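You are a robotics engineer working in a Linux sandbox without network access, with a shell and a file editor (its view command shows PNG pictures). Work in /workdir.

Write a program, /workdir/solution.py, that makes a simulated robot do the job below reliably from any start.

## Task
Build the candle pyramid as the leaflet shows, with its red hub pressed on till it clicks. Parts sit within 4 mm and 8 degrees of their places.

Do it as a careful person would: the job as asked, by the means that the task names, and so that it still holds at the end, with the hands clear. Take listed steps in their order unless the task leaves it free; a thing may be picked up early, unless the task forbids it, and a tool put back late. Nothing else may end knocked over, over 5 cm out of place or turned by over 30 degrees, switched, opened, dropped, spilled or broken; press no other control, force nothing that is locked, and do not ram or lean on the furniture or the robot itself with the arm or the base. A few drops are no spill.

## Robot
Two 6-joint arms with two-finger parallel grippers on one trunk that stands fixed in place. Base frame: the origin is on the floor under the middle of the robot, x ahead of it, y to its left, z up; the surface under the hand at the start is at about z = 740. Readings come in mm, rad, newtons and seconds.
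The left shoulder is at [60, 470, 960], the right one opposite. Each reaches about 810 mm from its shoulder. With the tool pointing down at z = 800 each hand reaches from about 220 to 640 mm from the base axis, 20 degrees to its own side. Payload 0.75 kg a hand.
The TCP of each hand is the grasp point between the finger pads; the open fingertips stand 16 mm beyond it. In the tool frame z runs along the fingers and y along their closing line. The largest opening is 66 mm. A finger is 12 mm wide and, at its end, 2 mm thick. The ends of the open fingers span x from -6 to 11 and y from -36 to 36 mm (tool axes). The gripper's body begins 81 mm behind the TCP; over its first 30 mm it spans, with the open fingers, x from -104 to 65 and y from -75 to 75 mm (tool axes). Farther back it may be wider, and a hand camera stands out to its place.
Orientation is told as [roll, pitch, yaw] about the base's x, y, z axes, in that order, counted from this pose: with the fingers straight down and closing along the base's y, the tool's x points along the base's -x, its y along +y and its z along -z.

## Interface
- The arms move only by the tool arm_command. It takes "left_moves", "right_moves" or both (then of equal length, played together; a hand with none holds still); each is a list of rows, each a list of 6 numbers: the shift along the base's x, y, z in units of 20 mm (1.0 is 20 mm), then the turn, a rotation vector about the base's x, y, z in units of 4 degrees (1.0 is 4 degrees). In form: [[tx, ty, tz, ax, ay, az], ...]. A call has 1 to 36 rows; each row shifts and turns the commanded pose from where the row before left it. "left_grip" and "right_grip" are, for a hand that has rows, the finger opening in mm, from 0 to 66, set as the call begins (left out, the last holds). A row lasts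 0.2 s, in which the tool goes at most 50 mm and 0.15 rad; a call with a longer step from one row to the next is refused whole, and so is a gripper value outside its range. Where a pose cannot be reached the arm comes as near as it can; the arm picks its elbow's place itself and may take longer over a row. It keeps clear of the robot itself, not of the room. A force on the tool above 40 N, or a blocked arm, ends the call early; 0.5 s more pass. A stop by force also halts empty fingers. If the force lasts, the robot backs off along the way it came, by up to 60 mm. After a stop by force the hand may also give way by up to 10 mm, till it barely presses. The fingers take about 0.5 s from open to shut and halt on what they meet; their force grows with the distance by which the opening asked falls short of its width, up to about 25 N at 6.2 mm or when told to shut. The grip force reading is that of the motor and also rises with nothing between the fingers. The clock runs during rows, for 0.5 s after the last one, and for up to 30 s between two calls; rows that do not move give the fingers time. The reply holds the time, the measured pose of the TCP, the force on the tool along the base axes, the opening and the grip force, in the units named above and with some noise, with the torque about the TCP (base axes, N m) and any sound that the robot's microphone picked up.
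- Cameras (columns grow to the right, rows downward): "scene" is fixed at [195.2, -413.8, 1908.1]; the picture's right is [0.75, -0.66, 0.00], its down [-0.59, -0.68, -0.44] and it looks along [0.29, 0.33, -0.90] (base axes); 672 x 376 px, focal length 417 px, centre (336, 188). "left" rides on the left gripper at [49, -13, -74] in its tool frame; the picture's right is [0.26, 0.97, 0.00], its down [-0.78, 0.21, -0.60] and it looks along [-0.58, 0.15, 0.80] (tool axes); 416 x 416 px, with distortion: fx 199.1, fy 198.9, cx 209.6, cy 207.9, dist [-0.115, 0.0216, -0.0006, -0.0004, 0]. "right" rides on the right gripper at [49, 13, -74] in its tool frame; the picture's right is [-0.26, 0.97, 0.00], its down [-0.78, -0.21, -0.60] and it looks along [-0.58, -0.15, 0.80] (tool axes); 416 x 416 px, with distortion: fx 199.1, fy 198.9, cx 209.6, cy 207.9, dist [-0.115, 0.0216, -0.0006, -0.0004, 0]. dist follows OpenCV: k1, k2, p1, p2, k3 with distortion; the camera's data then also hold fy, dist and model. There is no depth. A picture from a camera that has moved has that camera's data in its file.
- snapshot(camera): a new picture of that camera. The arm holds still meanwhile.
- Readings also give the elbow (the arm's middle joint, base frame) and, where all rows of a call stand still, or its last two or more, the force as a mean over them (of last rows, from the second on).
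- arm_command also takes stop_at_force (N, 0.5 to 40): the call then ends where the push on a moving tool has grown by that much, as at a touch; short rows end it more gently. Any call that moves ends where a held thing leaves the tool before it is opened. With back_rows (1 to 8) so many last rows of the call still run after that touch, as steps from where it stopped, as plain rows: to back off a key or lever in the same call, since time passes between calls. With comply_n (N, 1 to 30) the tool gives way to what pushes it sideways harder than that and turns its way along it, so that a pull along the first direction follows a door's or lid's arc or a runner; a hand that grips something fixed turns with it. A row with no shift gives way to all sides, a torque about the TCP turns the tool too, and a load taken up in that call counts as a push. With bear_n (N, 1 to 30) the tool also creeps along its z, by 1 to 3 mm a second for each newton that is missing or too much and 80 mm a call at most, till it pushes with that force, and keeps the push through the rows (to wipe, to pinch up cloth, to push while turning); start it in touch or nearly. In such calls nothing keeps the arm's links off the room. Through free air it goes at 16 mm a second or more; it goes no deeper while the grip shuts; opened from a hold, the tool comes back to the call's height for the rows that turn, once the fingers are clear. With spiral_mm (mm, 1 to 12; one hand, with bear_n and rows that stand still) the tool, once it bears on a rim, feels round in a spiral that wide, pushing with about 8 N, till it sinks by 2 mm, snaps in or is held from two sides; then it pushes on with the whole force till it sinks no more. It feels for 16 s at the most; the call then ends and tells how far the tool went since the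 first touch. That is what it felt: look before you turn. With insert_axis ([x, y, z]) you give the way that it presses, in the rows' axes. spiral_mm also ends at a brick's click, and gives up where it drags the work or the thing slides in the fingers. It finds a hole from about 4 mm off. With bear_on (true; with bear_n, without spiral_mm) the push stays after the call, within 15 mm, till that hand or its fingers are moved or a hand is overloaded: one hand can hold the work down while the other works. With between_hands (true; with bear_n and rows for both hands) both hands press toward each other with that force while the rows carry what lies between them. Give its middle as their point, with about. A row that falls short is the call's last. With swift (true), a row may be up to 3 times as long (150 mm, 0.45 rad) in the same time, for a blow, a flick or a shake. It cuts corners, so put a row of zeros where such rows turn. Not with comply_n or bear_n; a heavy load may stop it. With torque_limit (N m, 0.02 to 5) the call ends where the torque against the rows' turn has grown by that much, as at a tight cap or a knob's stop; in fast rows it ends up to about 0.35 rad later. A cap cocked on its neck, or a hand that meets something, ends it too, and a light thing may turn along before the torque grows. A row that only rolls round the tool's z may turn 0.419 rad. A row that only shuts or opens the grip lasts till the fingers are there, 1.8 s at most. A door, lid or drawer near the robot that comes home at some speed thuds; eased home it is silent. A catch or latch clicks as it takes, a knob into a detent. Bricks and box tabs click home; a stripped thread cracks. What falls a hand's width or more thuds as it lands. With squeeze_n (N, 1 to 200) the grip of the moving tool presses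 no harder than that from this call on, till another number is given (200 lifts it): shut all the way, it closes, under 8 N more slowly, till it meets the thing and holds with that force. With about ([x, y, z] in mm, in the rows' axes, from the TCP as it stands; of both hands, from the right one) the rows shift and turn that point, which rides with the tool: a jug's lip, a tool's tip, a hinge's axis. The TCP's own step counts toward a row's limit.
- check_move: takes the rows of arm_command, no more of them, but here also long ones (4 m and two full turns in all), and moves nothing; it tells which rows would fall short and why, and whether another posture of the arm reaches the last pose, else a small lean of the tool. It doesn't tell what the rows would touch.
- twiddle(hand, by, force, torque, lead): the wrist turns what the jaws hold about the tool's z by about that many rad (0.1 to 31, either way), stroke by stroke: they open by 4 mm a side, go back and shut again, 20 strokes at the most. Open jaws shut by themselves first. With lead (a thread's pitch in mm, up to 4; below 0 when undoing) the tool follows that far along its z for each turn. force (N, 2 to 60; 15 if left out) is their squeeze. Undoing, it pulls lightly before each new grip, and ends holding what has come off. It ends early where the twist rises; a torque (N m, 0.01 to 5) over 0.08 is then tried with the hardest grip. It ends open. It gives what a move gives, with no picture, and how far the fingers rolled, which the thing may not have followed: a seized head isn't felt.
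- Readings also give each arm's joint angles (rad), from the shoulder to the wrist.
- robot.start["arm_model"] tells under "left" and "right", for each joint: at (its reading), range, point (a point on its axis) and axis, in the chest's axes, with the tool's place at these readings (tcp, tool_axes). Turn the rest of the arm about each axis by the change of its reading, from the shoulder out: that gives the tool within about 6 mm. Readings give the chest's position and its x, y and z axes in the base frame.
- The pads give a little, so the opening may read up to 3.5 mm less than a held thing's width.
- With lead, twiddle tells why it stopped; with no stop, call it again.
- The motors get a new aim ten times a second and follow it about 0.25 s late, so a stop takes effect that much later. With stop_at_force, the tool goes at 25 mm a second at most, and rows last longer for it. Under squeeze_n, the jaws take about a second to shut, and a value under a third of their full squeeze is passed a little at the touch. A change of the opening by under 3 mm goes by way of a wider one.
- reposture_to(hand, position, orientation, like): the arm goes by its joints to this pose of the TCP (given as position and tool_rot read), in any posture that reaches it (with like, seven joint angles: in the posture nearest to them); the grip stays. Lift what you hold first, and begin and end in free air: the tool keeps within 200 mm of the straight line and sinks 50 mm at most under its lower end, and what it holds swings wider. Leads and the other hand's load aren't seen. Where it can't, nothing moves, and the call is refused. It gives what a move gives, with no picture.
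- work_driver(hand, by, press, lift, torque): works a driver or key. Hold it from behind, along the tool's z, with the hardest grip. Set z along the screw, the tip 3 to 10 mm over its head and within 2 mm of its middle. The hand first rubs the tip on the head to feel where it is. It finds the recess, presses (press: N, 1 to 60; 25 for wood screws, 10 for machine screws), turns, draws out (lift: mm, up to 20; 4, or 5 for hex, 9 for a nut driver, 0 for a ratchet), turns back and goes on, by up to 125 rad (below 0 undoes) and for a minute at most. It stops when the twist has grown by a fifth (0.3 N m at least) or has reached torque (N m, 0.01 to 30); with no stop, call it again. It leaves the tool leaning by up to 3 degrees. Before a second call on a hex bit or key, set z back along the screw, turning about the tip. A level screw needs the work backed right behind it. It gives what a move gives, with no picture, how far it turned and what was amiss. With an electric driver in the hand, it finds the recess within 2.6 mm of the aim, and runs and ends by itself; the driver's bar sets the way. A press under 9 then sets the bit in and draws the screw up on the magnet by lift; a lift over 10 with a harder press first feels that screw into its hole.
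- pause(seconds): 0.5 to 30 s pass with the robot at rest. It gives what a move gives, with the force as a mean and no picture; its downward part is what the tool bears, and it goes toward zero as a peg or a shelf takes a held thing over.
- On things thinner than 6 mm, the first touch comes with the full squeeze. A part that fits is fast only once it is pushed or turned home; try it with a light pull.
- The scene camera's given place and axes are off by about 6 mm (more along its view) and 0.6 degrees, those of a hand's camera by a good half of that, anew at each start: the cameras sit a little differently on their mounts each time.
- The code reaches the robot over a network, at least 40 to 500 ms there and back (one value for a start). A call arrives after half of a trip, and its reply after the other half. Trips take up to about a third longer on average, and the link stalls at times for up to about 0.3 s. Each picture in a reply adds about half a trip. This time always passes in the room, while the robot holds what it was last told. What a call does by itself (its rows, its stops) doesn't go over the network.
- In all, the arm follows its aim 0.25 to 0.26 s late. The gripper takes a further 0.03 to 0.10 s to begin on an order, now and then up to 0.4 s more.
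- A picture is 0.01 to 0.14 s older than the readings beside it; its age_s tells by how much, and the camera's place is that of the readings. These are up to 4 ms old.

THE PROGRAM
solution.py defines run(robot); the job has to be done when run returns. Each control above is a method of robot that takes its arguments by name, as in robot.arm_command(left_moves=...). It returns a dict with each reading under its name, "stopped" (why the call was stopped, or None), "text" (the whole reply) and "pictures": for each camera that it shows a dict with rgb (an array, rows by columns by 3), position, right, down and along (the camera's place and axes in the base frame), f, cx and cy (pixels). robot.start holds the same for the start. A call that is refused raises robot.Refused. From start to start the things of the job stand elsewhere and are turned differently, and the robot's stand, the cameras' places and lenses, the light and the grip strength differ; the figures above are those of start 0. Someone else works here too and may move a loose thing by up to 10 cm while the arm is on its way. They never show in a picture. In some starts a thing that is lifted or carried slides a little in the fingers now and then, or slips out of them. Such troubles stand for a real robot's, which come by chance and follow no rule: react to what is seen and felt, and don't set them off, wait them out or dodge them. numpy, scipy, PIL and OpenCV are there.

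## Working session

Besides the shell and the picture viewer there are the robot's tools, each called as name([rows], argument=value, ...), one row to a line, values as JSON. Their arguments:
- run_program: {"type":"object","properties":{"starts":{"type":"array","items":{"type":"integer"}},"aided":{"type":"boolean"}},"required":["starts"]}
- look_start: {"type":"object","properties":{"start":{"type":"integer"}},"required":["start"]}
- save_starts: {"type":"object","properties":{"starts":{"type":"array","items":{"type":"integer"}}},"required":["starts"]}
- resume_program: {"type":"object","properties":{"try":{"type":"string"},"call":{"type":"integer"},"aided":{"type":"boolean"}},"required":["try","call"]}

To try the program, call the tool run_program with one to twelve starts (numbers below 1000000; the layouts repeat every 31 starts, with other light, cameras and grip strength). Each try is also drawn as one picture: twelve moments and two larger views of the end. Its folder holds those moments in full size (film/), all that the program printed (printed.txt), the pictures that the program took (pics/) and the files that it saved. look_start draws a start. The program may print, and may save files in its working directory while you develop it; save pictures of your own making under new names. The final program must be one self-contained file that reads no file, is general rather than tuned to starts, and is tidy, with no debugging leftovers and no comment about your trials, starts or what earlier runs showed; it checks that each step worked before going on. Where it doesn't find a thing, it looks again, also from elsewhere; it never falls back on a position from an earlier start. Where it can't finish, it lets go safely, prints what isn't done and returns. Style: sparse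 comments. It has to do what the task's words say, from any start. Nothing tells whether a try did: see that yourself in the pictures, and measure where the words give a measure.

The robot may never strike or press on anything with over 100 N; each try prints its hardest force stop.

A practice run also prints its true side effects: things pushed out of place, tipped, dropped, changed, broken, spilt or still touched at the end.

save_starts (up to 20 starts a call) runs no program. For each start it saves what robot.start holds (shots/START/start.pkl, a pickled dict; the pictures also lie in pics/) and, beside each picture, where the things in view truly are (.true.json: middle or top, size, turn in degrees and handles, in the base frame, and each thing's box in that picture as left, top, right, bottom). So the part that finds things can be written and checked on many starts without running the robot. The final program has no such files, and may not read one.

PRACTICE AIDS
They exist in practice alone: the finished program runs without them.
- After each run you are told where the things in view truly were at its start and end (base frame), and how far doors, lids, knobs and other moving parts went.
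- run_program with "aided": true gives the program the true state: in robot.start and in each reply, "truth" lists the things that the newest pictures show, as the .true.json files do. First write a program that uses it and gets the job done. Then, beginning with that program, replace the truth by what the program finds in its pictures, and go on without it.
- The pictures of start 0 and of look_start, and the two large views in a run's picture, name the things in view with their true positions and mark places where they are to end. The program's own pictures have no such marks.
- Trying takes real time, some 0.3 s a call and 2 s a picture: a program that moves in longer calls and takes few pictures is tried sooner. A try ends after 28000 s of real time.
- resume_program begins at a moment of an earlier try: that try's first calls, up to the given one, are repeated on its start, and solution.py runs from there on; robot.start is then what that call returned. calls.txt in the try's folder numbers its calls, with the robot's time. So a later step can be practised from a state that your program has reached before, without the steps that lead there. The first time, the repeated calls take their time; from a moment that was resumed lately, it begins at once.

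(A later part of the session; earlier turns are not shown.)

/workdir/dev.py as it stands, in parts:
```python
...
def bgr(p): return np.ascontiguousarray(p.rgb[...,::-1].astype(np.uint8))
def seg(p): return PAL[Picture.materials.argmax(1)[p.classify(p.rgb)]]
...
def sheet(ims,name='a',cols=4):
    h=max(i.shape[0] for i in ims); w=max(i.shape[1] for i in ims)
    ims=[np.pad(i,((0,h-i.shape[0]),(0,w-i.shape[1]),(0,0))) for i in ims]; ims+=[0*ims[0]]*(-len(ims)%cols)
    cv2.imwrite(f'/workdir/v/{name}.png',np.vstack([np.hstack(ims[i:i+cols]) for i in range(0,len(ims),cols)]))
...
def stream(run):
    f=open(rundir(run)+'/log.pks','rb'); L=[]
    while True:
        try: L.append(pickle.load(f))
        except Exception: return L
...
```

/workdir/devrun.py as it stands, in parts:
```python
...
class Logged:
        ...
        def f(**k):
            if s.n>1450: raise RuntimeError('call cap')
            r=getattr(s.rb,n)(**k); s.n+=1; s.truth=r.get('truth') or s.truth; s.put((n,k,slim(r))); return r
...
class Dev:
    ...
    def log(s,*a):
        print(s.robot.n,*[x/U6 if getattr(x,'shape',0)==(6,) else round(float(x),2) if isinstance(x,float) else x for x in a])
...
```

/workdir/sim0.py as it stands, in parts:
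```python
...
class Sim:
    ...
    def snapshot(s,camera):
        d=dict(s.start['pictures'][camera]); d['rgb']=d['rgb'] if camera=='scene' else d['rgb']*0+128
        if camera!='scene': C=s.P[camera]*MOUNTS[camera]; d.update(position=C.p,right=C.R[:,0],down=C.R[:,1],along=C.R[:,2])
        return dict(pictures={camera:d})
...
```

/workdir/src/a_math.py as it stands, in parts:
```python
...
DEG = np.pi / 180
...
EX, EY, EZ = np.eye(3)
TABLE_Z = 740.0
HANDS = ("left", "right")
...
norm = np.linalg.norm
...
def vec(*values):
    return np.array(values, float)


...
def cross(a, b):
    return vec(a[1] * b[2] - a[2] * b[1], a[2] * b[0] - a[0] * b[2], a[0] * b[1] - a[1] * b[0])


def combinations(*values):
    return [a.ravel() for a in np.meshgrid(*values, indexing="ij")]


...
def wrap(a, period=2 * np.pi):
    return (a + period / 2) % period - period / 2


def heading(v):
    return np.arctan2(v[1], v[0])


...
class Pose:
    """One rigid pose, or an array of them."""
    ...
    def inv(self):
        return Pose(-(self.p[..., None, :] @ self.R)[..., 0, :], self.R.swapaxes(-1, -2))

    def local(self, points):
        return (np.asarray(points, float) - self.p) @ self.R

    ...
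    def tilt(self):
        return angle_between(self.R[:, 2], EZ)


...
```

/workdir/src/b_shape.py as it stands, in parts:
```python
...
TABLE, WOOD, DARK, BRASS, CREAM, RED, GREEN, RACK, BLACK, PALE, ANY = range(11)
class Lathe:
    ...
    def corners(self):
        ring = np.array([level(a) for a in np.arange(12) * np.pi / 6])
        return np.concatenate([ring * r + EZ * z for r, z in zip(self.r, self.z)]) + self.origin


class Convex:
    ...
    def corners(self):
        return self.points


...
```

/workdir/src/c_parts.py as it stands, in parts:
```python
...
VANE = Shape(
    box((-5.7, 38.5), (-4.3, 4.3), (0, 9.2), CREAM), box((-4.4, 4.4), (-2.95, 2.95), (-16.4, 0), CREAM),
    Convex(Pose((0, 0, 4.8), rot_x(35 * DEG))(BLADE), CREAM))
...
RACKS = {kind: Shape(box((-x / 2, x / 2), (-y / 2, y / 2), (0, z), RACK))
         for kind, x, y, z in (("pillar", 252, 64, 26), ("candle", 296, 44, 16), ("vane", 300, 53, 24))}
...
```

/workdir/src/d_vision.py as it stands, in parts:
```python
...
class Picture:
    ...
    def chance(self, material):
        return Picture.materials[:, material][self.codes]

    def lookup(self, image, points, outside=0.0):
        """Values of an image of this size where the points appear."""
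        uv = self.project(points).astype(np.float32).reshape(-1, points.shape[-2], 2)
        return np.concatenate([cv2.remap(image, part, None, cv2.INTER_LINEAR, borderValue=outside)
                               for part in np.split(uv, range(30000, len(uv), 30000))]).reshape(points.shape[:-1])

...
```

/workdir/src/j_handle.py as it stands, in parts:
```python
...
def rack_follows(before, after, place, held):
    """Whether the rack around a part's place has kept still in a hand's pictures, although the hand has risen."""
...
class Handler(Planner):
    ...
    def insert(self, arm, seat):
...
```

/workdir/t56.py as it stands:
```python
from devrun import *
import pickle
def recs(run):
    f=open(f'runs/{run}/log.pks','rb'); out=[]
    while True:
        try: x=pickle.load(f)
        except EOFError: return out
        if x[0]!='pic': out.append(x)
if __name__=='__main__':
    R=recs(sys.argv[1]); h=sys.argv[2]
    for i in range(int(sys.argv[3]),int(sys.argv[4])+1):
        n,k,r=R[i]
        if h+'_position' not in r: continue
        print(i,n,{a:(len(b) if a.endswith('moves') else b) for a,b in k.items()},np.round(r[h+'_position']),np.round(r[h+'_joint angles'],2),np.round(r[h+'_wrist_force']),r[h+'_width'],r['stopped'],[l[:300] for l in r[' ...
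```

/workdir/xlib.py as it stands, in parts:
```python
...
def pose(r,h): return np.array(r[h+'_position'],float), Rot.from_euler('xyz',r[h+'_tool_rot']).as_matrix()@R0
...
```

```bash
cd /workdir && sed -n '/^54 site/,/sits turntable/p;/^[0-9]* yoke \[/,/sits yoke/p' runs/034_start345/out.txt | cut -c1-215; python t56.py 034_start345 right 86 96 | cut -c1-150;  python - <<'E'
from devrun import *
S=stream('034_start345'); L=[e for e in S if e[0]!='pic']
for i in (54,68,72,76,93,97):
    T=L[i][2].get('truth') or []; print(i,[(t['name'].split()[-1],t['centre'],t['tilt']) for t in T if t['name'].split()[-1] in('vane','turntable','base')])
for i in range(480,506):
    T=L[i][2].get('truth') or []
    if T: print(i,[(t['name'].split()[-1][:2],np.array(t['centre'],int).tolist(),t['tilt']) for t in T if t['name'].split()[-1] in('pillar','turntable','yoke')])
E
```

```text
54 site [ 401. -181.  740.] 6.99 []
63 at grip [-0.17 -0.43  0.46 -0.03  0.22 -0.53]
65 closed 8.5 [ 0.52 -0.02  2.27  0.    0.23 -0.38]
68 lifted 7.9 [0. 0. 0. 0. 0. 0.]
== checkpoint 68 t=184 cpu 54
68 put down vane 3.69 [ 449. -427.  756.] 36.0
69 !! stopped in row 1 (right hand)='the held thing left the tool; the commanded pose is now the measured one'stopped in row 1 (right hand): the held thing left the tool; the commanded pose is now the measured one 
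69 lost vane [455. -34. 740.]
turntable: the vane slipped out; trying again
== checkpoint 71 t=190 cpu 56
74 scene discover 0.0s [] unsure va-0.1
76 left discover 1.1s [('vane', 13, 444, -40, 0.98)] unsure 
76 site [ 400. -181.  740.] 6.99 []
76 turntable [(0.91, 'right', 0)]
76 take [ 482. -661.  740.] 0.62 grip [ 0.  4. 82.] 35.0
83 at grip [ 0.02 -0.36  0.25 -0.56  0.67 -0.44]
85 closed 13.0 [ 0.7   0.3   1.33 -0.34  0.41 -0.48]
87 lifted 13.0 [ 0.33  0.47 -0.44  0.02  0.02  0.51]
93 far [16.1  2.6 64.5] tilt [-4.4  0.5] sig 3.3 Fz 22.1 e0.8 R:tu395/78 R:tu352/78 R:tu311/15,ba28/78 L:tu255/17,ba364/82 
94 !! stopped in row 9 (right hand)='the force on the tool passed its limit at 40 N (the readings are from after the stop); the commanded pose is now the measured one'stopped in row 9 (right hand): the force on the 
94 lost turntable [ 411. -174.  740.]
turntable: the turntable slipped out; trying again
== checkpoint 98 t=271 cpu 72
101 scene discover 3.1s [('turntable', 4, 404, -178, 0.66)] unsure tu0.0
103 right discover 1.7s [] unsure tu-0.1
105 right discover 2.1s [('turntable', 5, 407, -173, 0.76)] unsure tu0.1
107 left discover 0.2s [] unsure tu0.1
107 site [ 405. -175.  740.] 6.92 []
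107 turntable [(1.62, 'right', 0)]
107 take [ 407. -173.  770.] 21.12 grip [ 1.  4. 82.] 35.0
125 at grip [-0.25  0.56  0.4   5.05 -2.91 -0.25]
127 closed 13.1 [-3.54  0.59  0.2   4.72 -2.46 -0.25]
129 lifted 13.0 [ 1.45  1.44 -1.73  0.04  2.06  1.51]
134 far OFF[1. 2. 1.] [ 0.   6.2 32.5] tilt [ 1.5 -3.2] sig 0.3 Fz -0.2 >0.4 R:tu361/84 R:tu349/81 R:tu346/85,ba46/93 L:tu243/72,ba220/78 
143 over [ 0.3 -0.5 26. ] tilt [ 1.1 -3. ] sig 0.3 Fz -4.5 .4>1.6>1.1>1.1>1.1>1.4>0.9 R:tu331/85,ba56/87 L:tu234/70,ba221/76 
153 pushed [-0.5  0.4 12.8] tilt [ 0.9 -2.8] sig 0.3 Fz 2.3 .9>0.8>1.6>0.6>1.2>0.4>0.5 R:tu328/86,ba86/82 L:tu231/67,ba200/81 
156 pushed [-0.6  0.4 -1. ] tilt [ 0.7 -2.2] sig 0.3 Fz 4.5  R:tu320/88,ba135/83 L:tu234/66,ba201/80 
161 sits turntable after 1 [-1.22  0.2  -0.77] 0.12 0.8
445 yoke [(0.8, 'right', 0)]
445 take [ 396. -432.  740.] 0.15 grip [ 0. 44.  5.] 20.0
463 at grip [-0.13  0.18  0.15  3.42 -4.13 -0.4 ]
465 closed 13.0 [ 1.51  0.7   1.01  3.52 -4.49 -0.39]
467 lifted 13.0 [ 1.64  0.96  3.   -2.44  2.88  0.34]
471 far OFF[21. 21.  1.] [12.2 -4.5 77.2] tilt [-2.2 -2.5] yaw 119.9 sig 0.3 Fz 2.7 R:yo122/81,tu127/88,ba90/91,pi42/100,pi107/93 L:yo193/94,tu126/88,pi67/95,ba151/87,pi90/83,pi65/100 
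477 thread OFF[21. 21. -2.] [ 4.5 10.3 61.6] tilt [ 0.3 -0. ] yaw 120.7 sig 0.3 Fz 0.5 /83,tu68/75,pi29/72,ba121/85,pi101/92,pi59/94 L:yo187/93,tu111/81,pi64/96,ba154/90,pi86/90,pi39/100 
481 thread OFF[21. 21. -0.] [ 4.9  8.8 61.1] tilt [-0.  -0.1] yaw 120.5 sig 0.2 Fz -3.9 /83,tu76/71,pi27/70,ba125/87,pi102/91,pi56/85 L:yo189/95,tu110/81,pi65/98,ba155/90,pi87/87,pi40/97 
485 thread OFF[21. 21. -1.] [ 4.2  9.5 44.6] tilt [-0.1 -0.2] yaw 120.6 sig 0.2 Fz -3.8 5/88,tu85/72,pi36/72,ba137/86,pi92/92,pi59/98 L:yo182/95,tu98/83,pi67/98,ba146/88,pi82/87,pi37/100 
489 over OFF[22. 22. -1.] [-1.2 -0.2 19.7] tilt [ 0.4 -0.3] yaw 120.2 sig 0.3 Fz -1.7 /76,tu121/66,pi66/81,ba162/88,pi82/89,pi35/91 L:yo145/96,tu99/79,pi68/98,ba137/87,pi81/85,pi63/96 
496 pushed OFF[21. 21. -1.] [-0.6  0.5  4.6] tilt [-0.2  0.1] yaw 120.5 sig 0.3 Fz 2.7 /85,tu143/73,pi74/82,ba178/86,pi78/80,pi46/89 L:yo146/95,tu96/81,pi69/95,ba142/88,pi70/78,pi66/96 
499 pushed OFF[22. 22. -0.] [ 0.3 -0.1  0.2] tilt [-0.1  1.4] yaw 119.8 sig 0.3 Fz 7.6 /85,tu147/73,pi81/70,ba176/86,pi75/89,pi42/95 L:yo132/95,tu94/78,pi68/94,ba139/91,pi68/80,pi70/98 
504 sits yoke after 1 [-2.11  0.34 -8.01] 21.93 0.8
86 arm_command {'right_moves': 9} [ 482. -659.  867.] [-0.18  0.56  0.    1.54 -0.62  1.23  2.02] [ 0.  1. -6.] 13.0 None []
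88 arm_command {'right_moves': 36} [ 397. -188.  961.] [ 0.52  0.07  0.    1.96  0.61  0.75 -1.1 ] [-0. -0.  2.] 6.9 None []
89 arm_command {'right_moves': 5} [ 407. -177.  920.] [ 0.53  0.15  0.    2.03  0.81  0.56 -1.33] [ 1.  1. 23.] 7.0 None []
90 arm_command {'left_moves': 36, 'left_grip': 66} [ 406. -177.  919.] [ 0.53  0.15  0.    2.03  0.82  0.56 -1.33] [ 1.  1. 22.] 7.0 None []
91 arm_command {'left_moves': 9, 'left_grip': 66} [ 406. -177.  919.] [ 0.53  0.15  0.    2.03  0.82  0.56 -1.33] [ 0.  1. 22.] 7.0 None []
94 arm_command {'right_moves': 9} [ 410. -183.  904.] [ 0.52  0.18  0.    2.05  0.85  0.54 -1.35] [-1. -1. -0.] 1.6 stopped in row 9 (right hand): the
95 arm_command {'left_moves': 1} [ 410. -183.  904.] [ 0.52  0.18  0.    2.05  0.85  0.54 -1.35] [1. 3. 1.] 1.3 None []
96 arm_command {'right_moves': 1} [ 410. -183.  904.] [ 0.52  0.18  0.    2.05  0.85  0.54 -1.35] [1. 2. 0.] 1.3 None []
54 [('base', [401.0, -181.0, 760.0], 0), ('turntable', [485.0, -661.0, 844.0], 0), ('vane', [411.0, 320.0, 747.0], 36), ('vane', [686.0, 187.0, 747.0], 36), ('vane', [600.0, 83.0, 747.0], 36), ('vane', [385.0, 66.0, 747.0], 36)]
68 [('base', [401.0, -181.0, 760.0], 0), ('turntable', [485.0, -661.0, 844.0], 0), ('vane', [411.0, 320.0, 747.0], 36), ('vane', [686.0, 187.0, 747.0], 36), ('vane', [600.0, 83.0, 747.0], 36), ('vane', [385.0, 66.0, 747.0], 36)]
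72 [('base', [401.0, -181.0, 760.0], 0), ('turntable', [485.0, -661.0, 844.0], 0), ('vane', [411.0, 320.0, 747.0], 36), ('vane', [686.0, 187.0, 747.0], 36), ('vane', [600.0, 83.0, 747.0], 36), ('vane', [385.0, 66.0, 747.0], 36)]
76 [('base', [401.0, -181.0, 760.0], 0), ('turntable', [485.0, -661.0, 844.0], 0), ('vane', [411.0, 320.0, 747.0], 36), ('vane', [686.0, 187.0, 747.0], 36), ('vane', [600.0, 83.0, 747.0], 36), ('vane', [385.0, 66.0, 747.0], 36)]
93 [('base', [401.0, -181.0, 760.0], 0), ('turntable', [405.0, -176.0, 884.0], 1), ('vane', [411.0, 320.0, 747.0], 36), ('vane', [686.0, 187.0, 747.0], 36), ('vane', [600.0, 83.0, 747.0], 36), ('vane', [385.0, 66.0, 747.0], 36)]
97 [('base', [401.0, -181.0, 760.0], 0), ('turntable', [403.0, -194.0, 883.0], 9), ('vane', [411.0, 320.0, 747.0], 36), ('vane', [686.0, 187.0, 747.0], 36), ('vane', [600.0, 83.0, 747.0], 36), ('vane', [385.0, 66.0, 747.0], 36)]
480 [('tu', [395, -181, 864], 3), ('pi', [376, -253, 835], 0), ('pi', [464, -169, 835], 0), ('pi', [347, -126, 835], 7), ('yo', [410, -172, 975], 0)]
481 [('tu', [395, -181, 864], 3), ('pi', [376, -253, 835], 0), ('pi', [464, -169, 835], 0), ('pi', [347, -126, 835], 7), ('yo', [410, -172, 976], 0)]
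482 [('tu', [394, -181, 864], 3), ('pi', [376, -253, 835], 0), ('pi', [464, -169, 835], 0), ('pi', [347, -126, 835], 7), ('yo', [409, -173, 956], 1)]
483 [('tu', [394, -181, 864], 3), ('pi', [376, -253, 835], 0), ('pi', [464, -169, 835], 0), ('pi', [347, -126, 835], 7), ('yo', [409, -172, 959], 0)]
484 [('tu', [394, -181, 864], 3), ('pi', [376, -253, 835], 0), ('pi', [464, -169, 835], 0), ('pi', [347, -126, 835], 7), ('yo', [409, -172, 959], 0)]
485 [('tu', [394, -181, 864], 3), ('pi', [376, -253, 835], 0), ('pi', [464, -169, 835], 0), ('pi', [347, -126, 835], 7), ('yo', [409, -172, 959], 0)]
486 [('tu', [395, -185, 864], 1), ('pi', [376, -253, 835], 0), ('pi', [464, -169, 835], 0), ('pi', [347, -126, 835], 7), ('yo', [411, -182, 935], 0)]
487 [('tu', [396, -186, 864], 0), ('pi', [376, -253, 835], 0), ('pi', [464, -169, 835], 0), ('pi', [347, -126, 835], 7), ('yo', [412, -183, 934], 0)]
488 [('tu', [396, -186, 864], 0), ('pi', [376, -253, 835], 0), ('pi', [464, -169, 835], 0), ('pi', [347, -126, 835], 7), ('yo', [412, -183, 934], 0)]
489 [('tu', [396, -186, 864], 0), ('pi', [376, -253, 835], 0), ('pi', [464, -169, 835], 0), ('pi', [347, -126, 835], 7), ('yo', [413, -182, 934], 0)]
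490 [('tu', [396, -186, 864], 0), ('pi', [376, -253, 835], 0), ('pi', [464, -169, 835], 0), ('pi', [347, -126, 835], 7), ('yo', [412, -182, 929], 0)]
491 [('tu', [396, -186, 864], 0), ('pi', [376, -253, 835], 0), ('pi', [464, -169, 835], 0), ('pi', [347, -126, 835], 7), ('yo', [413, -181, 928], 0)]
492 [('tu', [396, -186, 864], 0), ('pi', [376, -253, 835], 0), ('pi', [464, -169, 835], 0), ('pi', [347, -126, 835], 7), ('yo', [413, -181, 931], 1)]
493 [('tu', [396, -186, 864], 0), ('pi', [376, -253, 835], 0), ('pi', [464, -169, 835], 0), ('pi', [347, -126, 835], 7), ('yo', [413, -182, 929], 1)]
494 [('tu', [396, -186, 864], 0), ('pi', [376, -253, 835], 0), ('pi', [464, -169, 835], 0), ('pi', [347, -126, 835], 7), ('yo', [412, -182, 919], 0)]
495 [('tu', [396, -186, 864], 0), ('pi', [376, -253, 835], 0), ('pi', [464, -169, 835], 0), ('pi', [347, -126, 835], 7), ('yo', [412, -182, 919], 0)]
496 [('tu', [396, -186, 864], 0), ('pi', [376, -253, 835], 0), ('pi', [464, -169, 835], 0), ('pi', [347, -126, 835], 7), ('yo', [412, -182, 919], 0)]
497 [('tu', [396, -186, 864], 0), ('pi', [377, -252, 835], 1), ('pi', [464, -169, 835], 0), ('pi', [348, -125, 835], 8), ('yo', [414, -181, 915], 1)]
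498 [('tu', [396, -186, 864], 0), ('pi', [377, -252, 835], 1), ('pi', [464, -169, 835], 0), ('pi', [348, -125, 835], 8), ('yo', [414, -181, 915], 1)]
499 [('tu', [396, -186, 864], 0), ('pi', [377, -252, 835], 1), ('pi', [464, -169, 835], 0), ('pi', [348, -125, 835], 8), ('yo', [414, -181, 915], 1)]
500 [('tu', [396, -185, 864], 1), ('pi', [377, -252, 835], 0), ('pi', [464, -168, 835], 1), ('pi', [348, -124, 835], 8), ('yo', [412, -180, 915], 1)]
501 [('tu', [394, -185, 864], 1), ('pi', [375, -252, 835], 1), ('pi', [462, -168, 835], 2), ('pi', [348, -124, 835], 8), ('yo', [410, -180, 908], 22)]
502 [('tu', [394, -185, 864], 1), ('pi', [375, -252, 835], 1), ('pi', [462, -168, 835], 2), ('pi', [348, -124, 835], 8), ('yo', [410, -180, 908], 22)]
503 [('tu', [394, -185, 864], 1), ('pi', [375, -252, 835], 1), ('pi', [462, -168, 835], 2), ('pi', [348, -124, 835], 8), ('yo', [410, -180, 908], 22)]
504 [('tu', [394, -185, 864], 1), ('pi', [375, -252, 835], 1), ('pi', [462, -168, 835], 2), ('pi', [348, -124, 835], 8), ('yo', [410, -180, 908], 22)]
505 [('tu', [394, -185, 864], 1), ('pi', [375, -252, 835], 1), ('pi', [462, -168, 835], 2), ('pi', [348, -124, 835], 8), ('yo', [410, -180, 908], 22)]
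```

```bash
cd /workdir && python t80.py 034_start334 left 241 254;  python t56.py 034_start334 left 249 257 | cut -c1-170; cat > t82.py <<'E'
"force readings in free moves"
from devrun import *
for run in sorted(glob.glob('runs/03[0-4]_start*')):
    if not os.path.exists(run+'/log.pks'): continue
    S=stream(run[5:]); F={h:[] for h in HANDS}
    for e in S:
        if e[0]=='arm_command':
            for h in HANDS:
                if h+'_moves' in e[1]: F[h].append((len(e[1][h+'_moves']),*e[2][h+'_wrist_force']))
    print(run[5:],*[ '%s first10 %.0f  pct50/90/99/max %s |'%(h[0],np.array(F[h])[:10,3].max(),np.percentile(np.array(F[h])[:,3],(50,90,99,100)).round()) for h in HANDS])
E
python t82.py | awk 'NR%2'
```

```text
241 tool [462.  -4. 831.] z [-0.26 -0.63 -0.73] x [ 0.32  0.66 -0.68]
   base None [429. -10. 739.] head 30 tilt 0.1 gap 35.8 ball [  7. -15.  14.] 1.724
   turntable base [430. -10. 759.] head 125 tilt 2.6 gap 9.1 ball [ -2. -16.   9.] 2.66
   tree turntable [414. -41. 788.] head 23 tilt 3.7 gap 32.4 ball [ -1. -15.  14.] 1.724
   tree turntable [409.  18. 788.] head 170 tilt 2.9 gap 23.5 ball [ -8. -24. -20.] 7.879999999999999
   tree left [462.  -6. 800.] head -129 tilt 2.9 gap -0.7 ball [ 7. 15. 14.] 1.724
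      held to turntable 2.8 [4. 4. 0.]
   other arm 44.0 31 22
   stand 87.0 0
254 tool [464.  -5. 819.] z [-0.27 -0.64 -0.72] x [ 0.32  0.65 -0.69]
   base None [429. -10. 739.] head 30 tilt 0.1 gap 25.1 ball [  7. -15.  14.] 1.724
   turntable base [430. -10. 759.] head 126 tilt 0.4 gap 5.5 ball [ -97.  -11. -116.] 24.0
   tree turntable [416. -41. 789.] head 24 tilt 0.9 gap 28.8 ball [ -1. -15.  14.] 1.724
   tree turntable [410.  18. 789.] head 171 tilt 0.3 gap 18.7 ball [ -8. -24. -20.] 7.879999999999999
   tree left [463.  -8. 788.] head -129 tilt 2.3 gap -0.7 ball [  7. -15.  14.] 1.724
      held to base 21.8 [ 5. -5.  3.]
      held to turntable -6.4 [-6. -0.  0.]
   other arm 45.0 31 22
   stand 89.0 0
249 arm_command {'left_moves': 8} [463.  -4. 824.] [ 0.65  1.02  0.    0.87  0.81  1.15 -1.61] [-6.  4.  3.] 26.0 None []
252 arm_command {'left_moves': 6} [464.  -4. 820.] [ 0.65  1.04  0.    0.85  0.82  1.17 -1.62] [-7.  5.  2.] 26.0 None []
255 arm_command {'left_moves': 1} [465.  -4. 819.] [ 0.65  1.04  0.    0.85  0.81  1.16 -1.61] [ 6. -4. -1.] 26.0 None []
256 arm_command {'left_moves': 1, 'left_grip': 46.0, 'squeeze_n': 200} [464.  -3. 819.] [ 0.65  1.04  0.    0.85  0.81  1.17 -1.61] [-1.  1. -1.] 45.7 None []
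257 arm_command {'left_moves': 7} [471.  23. 850.] [ 0.61  0.96  0.    0.92  0.79  1.22 -1.62] [ 14. -10.  -3.] 45.7 None []
030_start218 l first10 4  pct50/90/99/max [ 1.  4.  7. 17.] | r first10 4  pct50/90/99/max [ 1.  4.  8. 11.] |
030_start222 l first10 4  pct50/90/99/max [2. 4. 7. 8.] | r first10 4  pct50/90/99/max [ 2.  4.  8. 13.] |
030_start227 l first10 4  pct50/90/99/max [2. 4. 6. 9.] | r first10 4  pct50/90/99/max [ 1.  4.  7. 14.] |
030_start229 l first10 3  pct50/90/99/max [ 1.  4.  7. 11.] | r first10 4  pct50/90/99/max [ 2.  4. 12. 20.] |
030_start236 l first10 4  pct50/90/99/max [ 1.  4.  6. 12.] | r first10 4  pct50/90/99/max [ 1.  4.  7. 10.] |
030_start243 l first10 4  pct50/90/99/max [ 2.  4.  7. 10.] | r first10 4  pct50/90/99/max [1. 4. 7. 8.] |
031_start253 l first10 5  pct50/90/99/max [1. 4. 6. 6.] | r first10 4  pct50/90/99/max [ 0.  4. 10. 12.] |
031_start258 l first10 4  pct50/90/99/max [2. 4. 6. 7.] | r first10 4  pct50/90/99/max [-3.  4.  4.  4.] |
031_start265 l first10 4  pct50/90/99/max [1. 4. 4. 4.] | r first10 4  pct50/90/99/max [0. 3. 4. 4.] |
032_start248 l first10 4  pct50/90/99/max [1. 4. 7. 9.] | r first10 3  pct50/90/99/max [1. 4. 5. 6.] |
032_start254 l first10 4  pct50/90/99/max [1. 4. 7. 9.] | r first10 5  pct50/90/99/max [ 1.  4.  8. 10.] |
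032_start261 l first10 4  pct50/90/99/max [ 1.  4.  8. 15.] | r first10 4  pct50/90/99/max [ 1.  4.  9. 19.] |
032_start268 l first10 4  pct50/90/99/max [1. 4. 6. 8.] | r first10 5  pct50/90/99/max [1. 3. 5. 7.] |
032_start284 l first10 4  pct50/90/99/max [ 1.  4.  8. 12.] | r first10 4  pct50/90/99/max [ 1.  4.  7. 15.] |
032_start289 l first10 4  pct50/90/99/max [ 1.  4.  7. 10.] | r first10 4  pct50/90/99/max [1. 4. 6. 7.] |
034_start333 l first10 5  pct50/90/99/max [ 1.  4. 21. 27.] | r first10 5  pct50/90/99/max [ 2.  5.  9. 11.] |
034_start335 l first10 4  pct50/90/99/max [ 0.  4.  6. 11.] | r first10 4  pct50/90/99/max [ 1.  3.  9. 14.] |
034_start337 l first10 4  pct50/90/99/max [ 2.  4.  7. 14.] | r first10 4  pct50/90/99/max [ 2.  4.  6. 11.] |
034_start340 l first10 4  pct50/90/99/max [ 1.  9. 34. 37.] | r first10 4  pct50/90/99/max [1. 3. 6. 7.] |
034_start345 l first10 4  pct50/90/99/max [2. 4. 7. 9.] | r first10 4  pct50/90/99/max [ 1.  4. 10. 23.] |
034_start354 l first10 4  pct50/90/99/max [ 1.  4.  7. 10.] | r first10 4  pct50/90/99/max [ 2.  4.  7. 11.] |
```

```bash
cd /workdir && cat > solution.py <<'E'
import sys; sys.path.insert(0,'/workdir')
from devrun import *
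def run(robot):
    rb=Logged(robot); L=[e for e in stream('034_start340') if e[0]!='pic']
    for i in range(794,799):
        r=getattr(rb,L[i][0])(**L[i][1]); print(i,r.get('left_position'),L[i][2].get('left_position'))
    rb.snapshot(camera='scene'); rb.snapshot(camera='right')
E
```

```text
(no output)
```

resume_program(try="034_start340", call=793, aided=true)

```text
start 340: the program ran to its end; ended at 1273 s after 7 calls; force stops 0; side effects: py rack was pushed out of place; py vane2 is still touched; picture: runs/035_start340/film.png
truly, at the start (base frame, mm): pyramid base middle [340.0, 42.0, 760.0], turned 1.0 degrees; turntable middle [529.0, -175.0, 844.0], turned -164.0 degrees; little fir tree middle [218.0, 541.0, 772.0], turned -26.0 degrees; pyramid candle middle [211.0, 458.0, 782.0], turned -91.0 degrees; little fir tree middle [288.0, 438.0, 772.0], turned 50.0 degrees; pyramid candle middle [210.0, 413.0, 782.0], turned -91.0 degrees; little fir tree middle [206.0, 213.0, 777.0], turned -91.0 degrees; pyramid candle middle [209.0, 368.0, 782.0], turned -91.0 degrees; turned pillar middle [405.0, -190.0, 841.0], turned -89.0 degrees; turned pillar middle [406.0, -235.0, 841.0], turned -89.0 degrees; turned pillar middle [407.0, -280.0, 841.0], turned -89.0 degrees; three-armed yoke middle [275.0, -182.0, 745.0], turned 89.0 degrees; pyramid vane middle [559.0, 334.0, 747.0], turned 41.0 degrees; pyramid vane middle [295.0, 306.0, 747.0], turned 65.0 degrees; pyramid vane middle [408.0, 365.0, 765.0], turned 0.0 degrees; pyramid vane middle [509.0, 141.0, 747.0], turned -107.0 degrees
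truly, at the end (base frame, mm): pyramid base middle [341.0, 55.0, 760.0], turned -6.0 degrees; turntable middle [340.0, 53.0, 864.0], turned -154.0 degrees; little fir tree middle [310.0, 78.0, 817.0], turned -15.0 degrees; pyramid candle middle [306.0, -95.0, 747.0], turned -93.0 degrees; little fir tree middle [482.0, 246.0, 751.0], turned -82.0 degrees; pyramid candle middle [273.0, 80.0, 797.0], turned 59.0 degrees; little fir tree middle [293.0, 55.0, 807.0], turned 28.0 degrees; pyramid candle middle [397.0, 52.0, 802.0], turned -90.0 degrees; turned pillar middle [404.0, 6.0, 835.0], turned -111.0 degrees; turned pillar middle [277.0, 27.0, 835.0], turned -70.0 degrees; turned pillar middle [445.0, 158.0, 748.0], turned 71.0 degrees; three-armed yoke middle [369.0, -16.0, 785.0], turned -22.0 degrees; pyramid vane middle [557.0, 335.0, 747.0], turned 39.0 degrees; pyramid vane middle [292.0, 304.0, 751.0], turned 59.0 degrees; pyramid vane middle [411.0, 367.0, 811.0], turned 0.0 degrees; pyramid vane middle [496.0, 397.0, 747.0], turned -25.0 degrees
794 [369.2, 371.4, 782.8] [369.8, 371.8, 783.6]
795 [369.1, 371.5, 782.8] [369.7, 371.8, 783.6]
796 [371.5, 370.6, 786.1] [371.5, 370.3, 786.5]
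797 [371.7, 372.4, 825.6] [371.4, 372.7, 825.8]
798 None None
```

```bash
cd /workdir; ls runs/035_start340 runs/035_start340/pics | head -30; ls runs/035_start340/pics | wc -l; python - <<'E'
from dev import *
F=sorted(glob.glob('runs/035_start340/pics/*.png'))[-4:]
print(F)
ims=[cv2.resize(cv2.rotate(cv2.imread(f),cv2.ROTATE_180) if 'scene' not in f else cv2.imread(f)[:,100:476],(376,376)) for f in F]
sheet(ims,cols=4)
E
```

```text
runs/035_start340:
calls.txt
film
film.png
log.pks
pics
printed.txt
solution.py

runs/035_start340/pics:
848_left.json
848_left.png
853_left.json
853_left.png
854_scene.json
854_scene.png
855_right.json
855_right.png
8
['runs/035_start340/pics/848_left.png', 'runs/035_start340/pics/853_left.png', 'runs/035_start340/pics/854_scene.png', 'runs/035_start340/pics/855_right.png']
```

View /workdir/v/a.png

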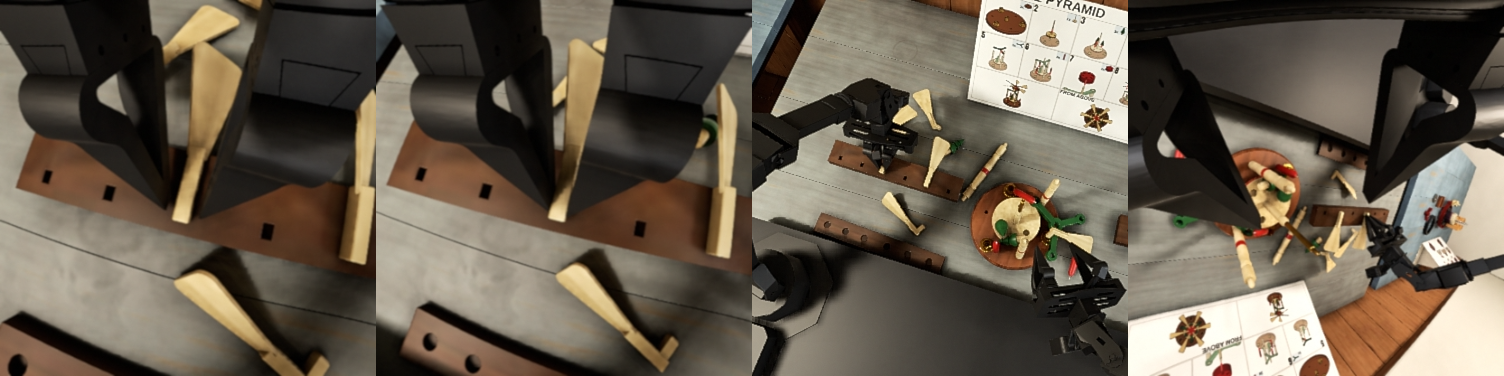

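```bash
cd /workdir && sed -n '1,/^class Outline/p' src/d_vision.py | head -150; cat > t83.py <<'E'
from devrun import *
import json
S=stream('034_start340'); R={e[1]:e[2] for e in S if e[0]=='pic'}; L=[e for e in S if e[0]!='pic']
def P(i,f):
    p=Picture('left',dict(L[i][2]['pictures']['left'],rgb=cv2.imread(f'runs/035_start340/pics/{f}_left.png')[...,::-1])); p.pose=Pose(*R[i]['pose']); p.white=R[i]['white']; return p
before,after=P(793,848),P(798,853)
j=[k for k,b in enumerate(R[798]['bodies']) if b[4]=='left'][0]
place=Pose(*R[793]['bodies'][j][2]); held=type('B',(),dict(kind='vane',shape=VANE,pose=Pose(*R[798]['bodies'][j][2])))
if __name__=='__main__':
    print(place.p,place.tilt()/DEG,rack_follows(before,after,place,held))
    top = vec(*place.p[:2], TABLE_Z + RACKS[held.kind].corners[:, 2].max())
    points = top + np.column_stack(combinations(np.arange(-60, 61, 3.0), np.arange(-90, 91, 3.0), [0]))
    views = (before, points), (after, points), (after, (after.pose * before.pose.inv())(points))
    was, stays, follows = (pic.lookup(pic.chance(RACK) + pic.chance(WOOD), at[None])[0] for pic, at in views)
    seen = np.all([pic.lookup(pic.chance(BLACK), at[None], 1.0)[0] < 0.3 for pic, at in views], 0)
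    print(seen.sum(),np.abs(was - follows)[seen].sum(),np.abs(was - stays)[seen].sum())
    sheet([bgr(before),seg(before),bgr(after),seg(after)])
    for i in (793,798,803,804): print(i,[(R[i]['bodies'][k][0],f[0],round(f[1],2)) for k,f in R[i]['fits'].items() if f[0]])
E
python t83.py
```

```text
# ---------------------------------------------------------------- pictures

LEVELS = 40
# Clusters of each material: weight, then mean and spread of colour_features, with the table taken as white.
COLOURS = [
    (TABLE, 0.21, (0.04, -0.08, -0.53), (0.07, 0.07, 0.25)),
    (TABLE, 0.77, (0.00, 0.01, -0.04), (0.06, 0.06, 0.18)),
    (WOOD, 0.26, (1.23, -1.11, -1.19), (0.11, 0.19, 0.33)),
    (WOOD, 0.52, (1.05, -0.85, -0.57), (0.09, 0.12, 0.23)),
    (WOOD, 0.22, (0.73, -0.46, -0.23), (0.18, 0.18, 0.23)),
    (BRASS, 0.23, (1.64, -1.80, -1.86), (0.34, 0.46, 0.18)),
    (BRASS, 0.30, (1.13, -2.61, -1.52), (0.19, 0.42, 0.17)),
    (BRASS, 0.29, (0.81, -2.05, -1.01), (0.12, 0.42, 0.23)),
    (BRASS, 0.18, (0.42, -1.11, -0.23), (0.18, 0.40, 0.30)),
    (CREAM, 0.07, (0.56, -0.99, -0.99), (0.13, 0.22, 0.47)),
    (CREAM, 0.17, (0.38, -0.74, -0.19), (0.07, 0.10, 0.21)),
    (CREAM, 0.22, (0.25, -0.57, 0.09), (0.06, 0.10, 0.14)),
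    (CREAM, 0.45, (0.14, -0.37, 0.30), (0.07, 0.11, 0.14)),
    (CREAM, 0.10, (0.02, -0.24, 0.41), (0.10, 0.13, 0.12)),
    (RED, 0.48, (3.42, -0.49, -1.60), (0.28, 0.20, 0.25)),
    (RED, 0.21, (2.91, -0.80, -1.32), (0.50, 0.40, 0.27)),
    (RED, 0.22, (2.58, -0.20, -0.70), (0.33, 0.10, 0.23)),
    (RED, 0.09, (0.85, -0.19, -0.04), (0.47, 0.29, 0.29)),
    (GREEN, 0.12, (-0.31, -0.39, -2.52), (0.21, 0.25, 0.17)),
    (GREEN, 0.20, (-1.24, -1.39, -1.90), (0.35, 0.27, 0.26)),
    (GREEN, 0.29, (-1.53, -1.30, -1.13), (0.13, 0.11, 0.22)),
    (GREEN, 0.22, (-1.20, -1.01, -0.88), (0.14, 0.13, 0.26)),
    (GREEN, 0.17, (-0.66, -0.54, -0.64), (0.25, 0.21, 0.44)),
    (RACK, 0.75, (0.87, -0.76, -1.18), (0.14, 0.18, 0.37)),
    (RACK, 0.25, (0.54, -0.35, -0.62), (0.15, 0.15, 0.30)),
    (BLACK, 0.55, (0.19, -0.19, -1.99), (0.11, 0.13, 0.32)),
    (BLACK, 0.45, (0.07, -0.01, -1.69), (0.09, 0.11, 0.57)),
    (PALE, 1.00, (0.00, 0.10, 0.45), (0.06, 0.06, 0.15)),
]


def colour_features(balanced):
    r, g, b = np.moveaxis(np.log(balanced + 0.06), -1, 0)
    return np.stack([2 * (r - g), 2 * (b - g), (r + g + b) / 3], -1)


def material_table():
    """How likely each material is for each white-balanced colour."""
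    axis = ((np.arange(LEVELS) + 0.5) / LEVELS) ** 2 * 2.8
    x = colour_features(np.stack(np.meshgrid(axis, axis, axis, indexing="ij"), -1).reshape(-1, 3))
    table = np.zeros((len(x), ANY), np.float32)
    for material, weight, mean, spread in COLOURS:
        table[:, material] += weight * (1 + (((x - mean) / spread) ** 2).sum(1) / 6) ** -4.5 / np.prod(spread)
    table /= table.sum(1, keepdims=True)
    table[:, DARK] = table[:, BLACK]
    return table


class Picture:
    materials = material_table()

    def __init__(self, name, data):
        self.name = name
        self.rgb = np.asarray(data["rgb"])[..., :3].astype(np.float32)
        self.size = np.array(self.rgb.shape[1::-1])
        self.f = vec(data["f"], data.get("fy", data["f"]))
        self.c = vec(data["cx"], data["cy"]) + PIXEL_ORIGIN
        self.dist = np.array(data.get("dist", [0] * 5), float)
        u, _, vt = np.linalg.svd(np.array([data["right"], data["down"], data["along"]], float).T)
        self.told = self.pose = Pose(data["position"], u @ vt)
        self.white = vec(130, 130, 130)

    def pixels(self, flat):
        """From points of the ideal image plane to pixels."""
        k1, k2, p1, p2, k3 = self.dist
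        x, y = flat[..., 0], flat[..., 1]
        r2 = x * x + y * y
        gain = 1 + r2 * (k1 + r2 * (k2 + r2 * k3))
        return np.stack([x * gain + 2 * p1 * x * y + p2 * (r2 + 2 * x * x),
                         y * gain + 2 * p2 * x * y + p1 * (r2 + 2 * y * y)], -1) * self.f + self.c

    def project(self, points):
        local = self.pose.local(points)
        return self.pixels(np.clip(local[..., :2] / np.maximum(local[..., 2:], 1), -3, 3))

    def inside(self, uv, margin=3):
        return ((uv > margin) & (uv < self.size - 1 - margin)).all(-1)

    def rays_flat(self, flat):
        d = np.concatenate([flat, np.ones((len(flat), 1))], 1)
        return d / norm(d, axis=1, keepdims=True) @ self.pose.R.T

    def rays(self, uv):
        uv = np.asarray(uv, float).reshape(-1, 2)
        flat = (uv - self.c) / self.f
        for _ in range(12 if self.dist.any() else 0):
            flat = flat + (uv - self.pixels(flat)) / self.f
        return self.rays_flat(flat)

    def on_plane(self, uv, z):
        d = self.rays(uv)
        return self.pose.p + d * ((z - self.pose.p[2]) / np.minimum(d[:, 2:], -1e-3))

    def sample(self, uv):
        uv = uv.astype(np.float32)
        return cv2.remap(self.rgb, uv[..., 0], uv[..., 1], cv2.INTER_CUBIC, borderMode=cv2.BORDER_REPLICATE)

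    def table_colour(self):
        grid = np.stack(np.meshgrid(np.arange(240, 680, 12), np.arange(-580, 580, 12), [TABLE_Z]), -1).reshape(-1, 3)
        uv = self.project(grid)
        u, v = uv[self.inside(uv)].astype(int).T
        rgb = self.rgb[v, u]
        grey = rgb[(rgb.min(1) > 0.68 * rgb.max(1)) & (rgb[:, 1] > 60) & (rgb[:, 1] < 215)]
        if len(grey) < 150:
            return None
        return np.median(grey / grey[:, 1:2], 0) * np.percentile(grey[:, 1], 65)

    def classify(self, rgb):
        """Index into the table of materials."""
        k = (np.sqrt(np.maximum(rgb, 0) / (2.8 * self.white).astype(np.float32)) * LEVELS).astype(int)
        k = np.minimum(k, LEVELS - 1)
        return (k[..., 0] * LEVELS + k[..., 1]) * LEVELS + k[..., 2]

    def codes(self):
        return self.classify(self.rgb)

    def chance(self, material):
        return Picture.materials[:, material][self.codes]

    def lookup(self, image, points, outside=0.0):
        """Values of an image of this size where the points appear."""
        uv = self.project(points).astype(np.float32).reshape(-1, points.shape[-2], 2)
        return np.concatenate([cv2.remap(image, part, None, cv2.INTER_LINEAR, borderValue=outside)
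                               for part in np.split(uv, range(30000, len(uv), 30000))]).reshape(points.shape[:-1])

    def coarse_rays(self):
        """Rays in the camera's axes, for every third pixel."""
        return self.rays(np.stack(np.meshgrid(*[np.arange(1, n, 3) for n in self.size]), -1)) @ self.pose.R

    def owners(self, scene):
        """For every third pixel, the index of the solid that it shows, or -1."""
        return cast(scene, self.pose.p, self.coarse_rays @ self.pose.R.T)[1].reshape((self.size[1] + 1) // 3, -1)


class Outline:
[359.51 359.54 764.46] 2.3204332902819416 False
1519 99.21958 149.09055
793 [('vane', 137, np.float64(0.94))]
798 [('vane', 65, np.float64(0.95))]
803 [('vane', 66, np.float64(0.94)), ('yoke', 71, np.float64(0.86)), ('vane', 67, np.float64(0.97)), ('base', 12, np.float64(0.35)), ('hub', 83, np.float64(0.94))]
804 [('vane', 131, np.float64(0.98)), ('yoke', 73, np.float64(0.96)), ('turntable', 31, np.float64(0.77)), ('base', 54, np.float64(0.87)), ('vane', 59, np.float64(0.76)), ('hub', 96, np.float64(1.0))]
```

View /workdir/v/a.png

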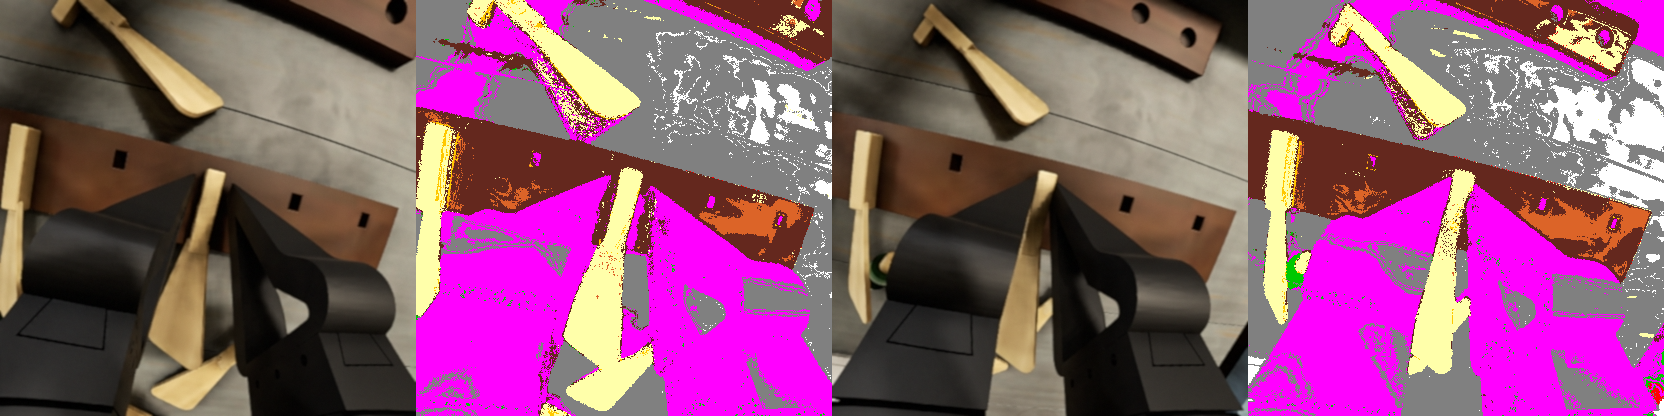

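```bash
cd /workdir && grep -l "sticks" runs/*/out.txt runs/*/printed.txt; cat > t84.py <<'E'
from devrun import *
rows=[]
for run in sorted(glob.glob('runs/0[1-3]*_start*')):
    if not os.path.exists(run+'/log.pks'): continue
    P=[e for e in stream(run[5:]) if e[0]=='pic']
    for (_,i,a),(_,j,b) in zip(P,P[1:]):
        for k,(x,y) in enumerate(zip(a['bodies'],b['bodies'])):
            if x[0] in RACKS and x[4] is None and y[4] in HANDS and Pose(*x[2]).tilt()<8*DEG:
                p=Pose(*x[2]); q=Pose(*y[2])
                rk=[Pose(*r[2]) for r in a['bodies'] if r[0]=='rack' and r[1] is not None and norm(r[2][0]-p.p)<150 and abs(Pose(*r[2]).local(p.p)[1])<30]
                if not rk: continue
                c=(rk[0].p-p.p)*(1,1,0); u=rk[0].R[:,0]*np.sign(rk[0].R[:,0]@c); v=cross(EZ,u); v*=np.sign(v[0])
                rows.append((x[0],run[5:],j,round(c@u),round(c@v),round(p.R[:,2]@u/DEG,1),round(p.R[:,2]@v/DEG,1),round(q.R[:,2]@u/DEG,1),round(q.R[:,2]@v/DEG,1),round(wrap(heading(q.R[:,0])-heading(p.R[:,0]))/DEG,1)))
for kind in RACKS:
    R=[r for r in rows if r[0]==kind]; A=np.array([r[3:] for r in R],float); print(kind,len(R),'mean',A.mean(0).round(1),'sd',A.std(0).round(1))
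    for r in sorted(R,key=lambda r:r[7])[:6]: print('  ',*r)
    for r in sorted(R,key=lambda r:r[8])[:3]: print('  p',*r)
for r in rows:
    if '340' in r[1] and r[0]=='vane': print(*r)
print(sorted(r[3] for r in rows if r[0]=='vane'))
E
python t84.py
```

```text
runs/034_start335/out.txt
runs/033_start329/printed.txt
pillar 143 mean [55.3  0.7 -0.2  0.2 -0.5  0.5  1.9] sd [36.8  1.   0.2  0.2  0.7  0.6  1.3]
   pillar 030_start234 529 55 0 -0.5 0.3 -2.1 0.9 1.4
   pillar 030_start234 584 101 0 -0.4 0.3 -2.0 1.2 1.2
   pillar 034_start354 282 57 1 -0.5 0.3 -1.8 0.2 0.8
   pillar 023_start1 77 11 1 0.0 0.2 -1.7 0.8 2.5
   pillar 024_start0 162 101 1 -0.3 0.2 -1.7 0.5 1.9
   pillar 030_start224 316 101 1 0.1 0.1 -1.6 1.3 0.6
  p pillar 030_start246 322 100 3 -0.1 0.2 -0.4 -1.2 2.2
  p pillar 024_start24 128 11 0 0.2 0.0 0.1 -1.0 1.9
  p pillar 032_start256 278 57 1 -0.1 0.1 -0.3 -0.8 0.9
candle 132 mean [80.1 -0.2  0.   0.2 -0.5 -0.1 -1.3] sd [36.8  1.8  0.7  0.4  1.3  1.4  2.4]
   candle 030_start236 500 35 -1 0.0 0.4 -4.9 3.0 -1.5
   candle 029_start188 365 126 0 -1.5 1.4 -3.9 3.3 0.5
   candle 034_start352 464 37 0 -0.2 0.2 -3.4 0.0 1.9
   candle 024_start2 274 38 -1 -0.4 0.2 -2.8 0.5 1.1
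   candle 029_start188 432 82 0 -0.5 0.4 -2.8 3.2 -3.8
   candle 029_start189 435 37 -1 -0.3 0.2 -2.7 0.8 0.6
  p candle 034_start340 460 125 1 -0.8 2.2 0.5 -5.5 0.1
  p candle 034_start340 555 80 -1 -0.9 1.4 -1.0 -4.8 2.0
  p candle 030_start221 359 124 0 -0.2 0.0 2.0 -3.0 -1.6
vane 103 mean [67.1 12.7  0.5  1.  -0.2 -0.1 -0.4] sd [42.   2.3  2.7  0.6  1.4  1.1  1. ]
   vane 024_start24 502 26 14 -0.3 -0.1 -5.0 -4.1 -3.2
   vane 029_start195 708 26 13 -2.2 0.2 -3.3 2.9 -6.1
   vane 029_start194 675 26 13 -2.6 0.4 -3.2 -0.3 -1.6
   vane 029_start200 505 76 12 -2.0 0.8 -3.1 -0.2 0.0
   vane 029_start186 630 75 12 -2.6 0.0 -2.6 -0.1 0.1
   vane 029_start197 690 27 13 -3.1 1.4 -2.3 0.5 0.2
  p vane 034_start340 798 26 12 -2.3 0.1 -0.8 -5.0 0.9
  p vane 024_start24 502 26 14 -0.3 -0.1 -5.0 -4.1 -3.2
  p vane 032_start263 64 124 13 3.6 0.5 0.2 -3.1 0.2
vane 034_start340 798 26 12 -2.3 0.1 -0.8 -5.0 0.9
[22, 22, 23, 23, 23, 23, 23, 24, 24, 24, 24, 24, 24, 24, 25, 25, 25, 25, 25, 25, 25, 25, 25, 25, 25, 25, 25, 26, 26, 26, 26, 26, 26, 26, 26, 26, 26, 26, 26, 27, 27, 27, 27, 27, 27, 27, 73, 73, 73, 74, 74, 74, 74, 74, 75, 75, 75, 75, 75, 75, 75, 75, 75, 75, 75, 76, 76, 76, 76, 76, 76, 76, 76, 118, 122, 123, 123, 123, 123, 124, 124, 124, 124, 124, 124, 124, 124, 125, 125, 125, 125, 125, 125, 125, 125, 125, 125, 126, 126, 126, 126, 126, 129]
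```

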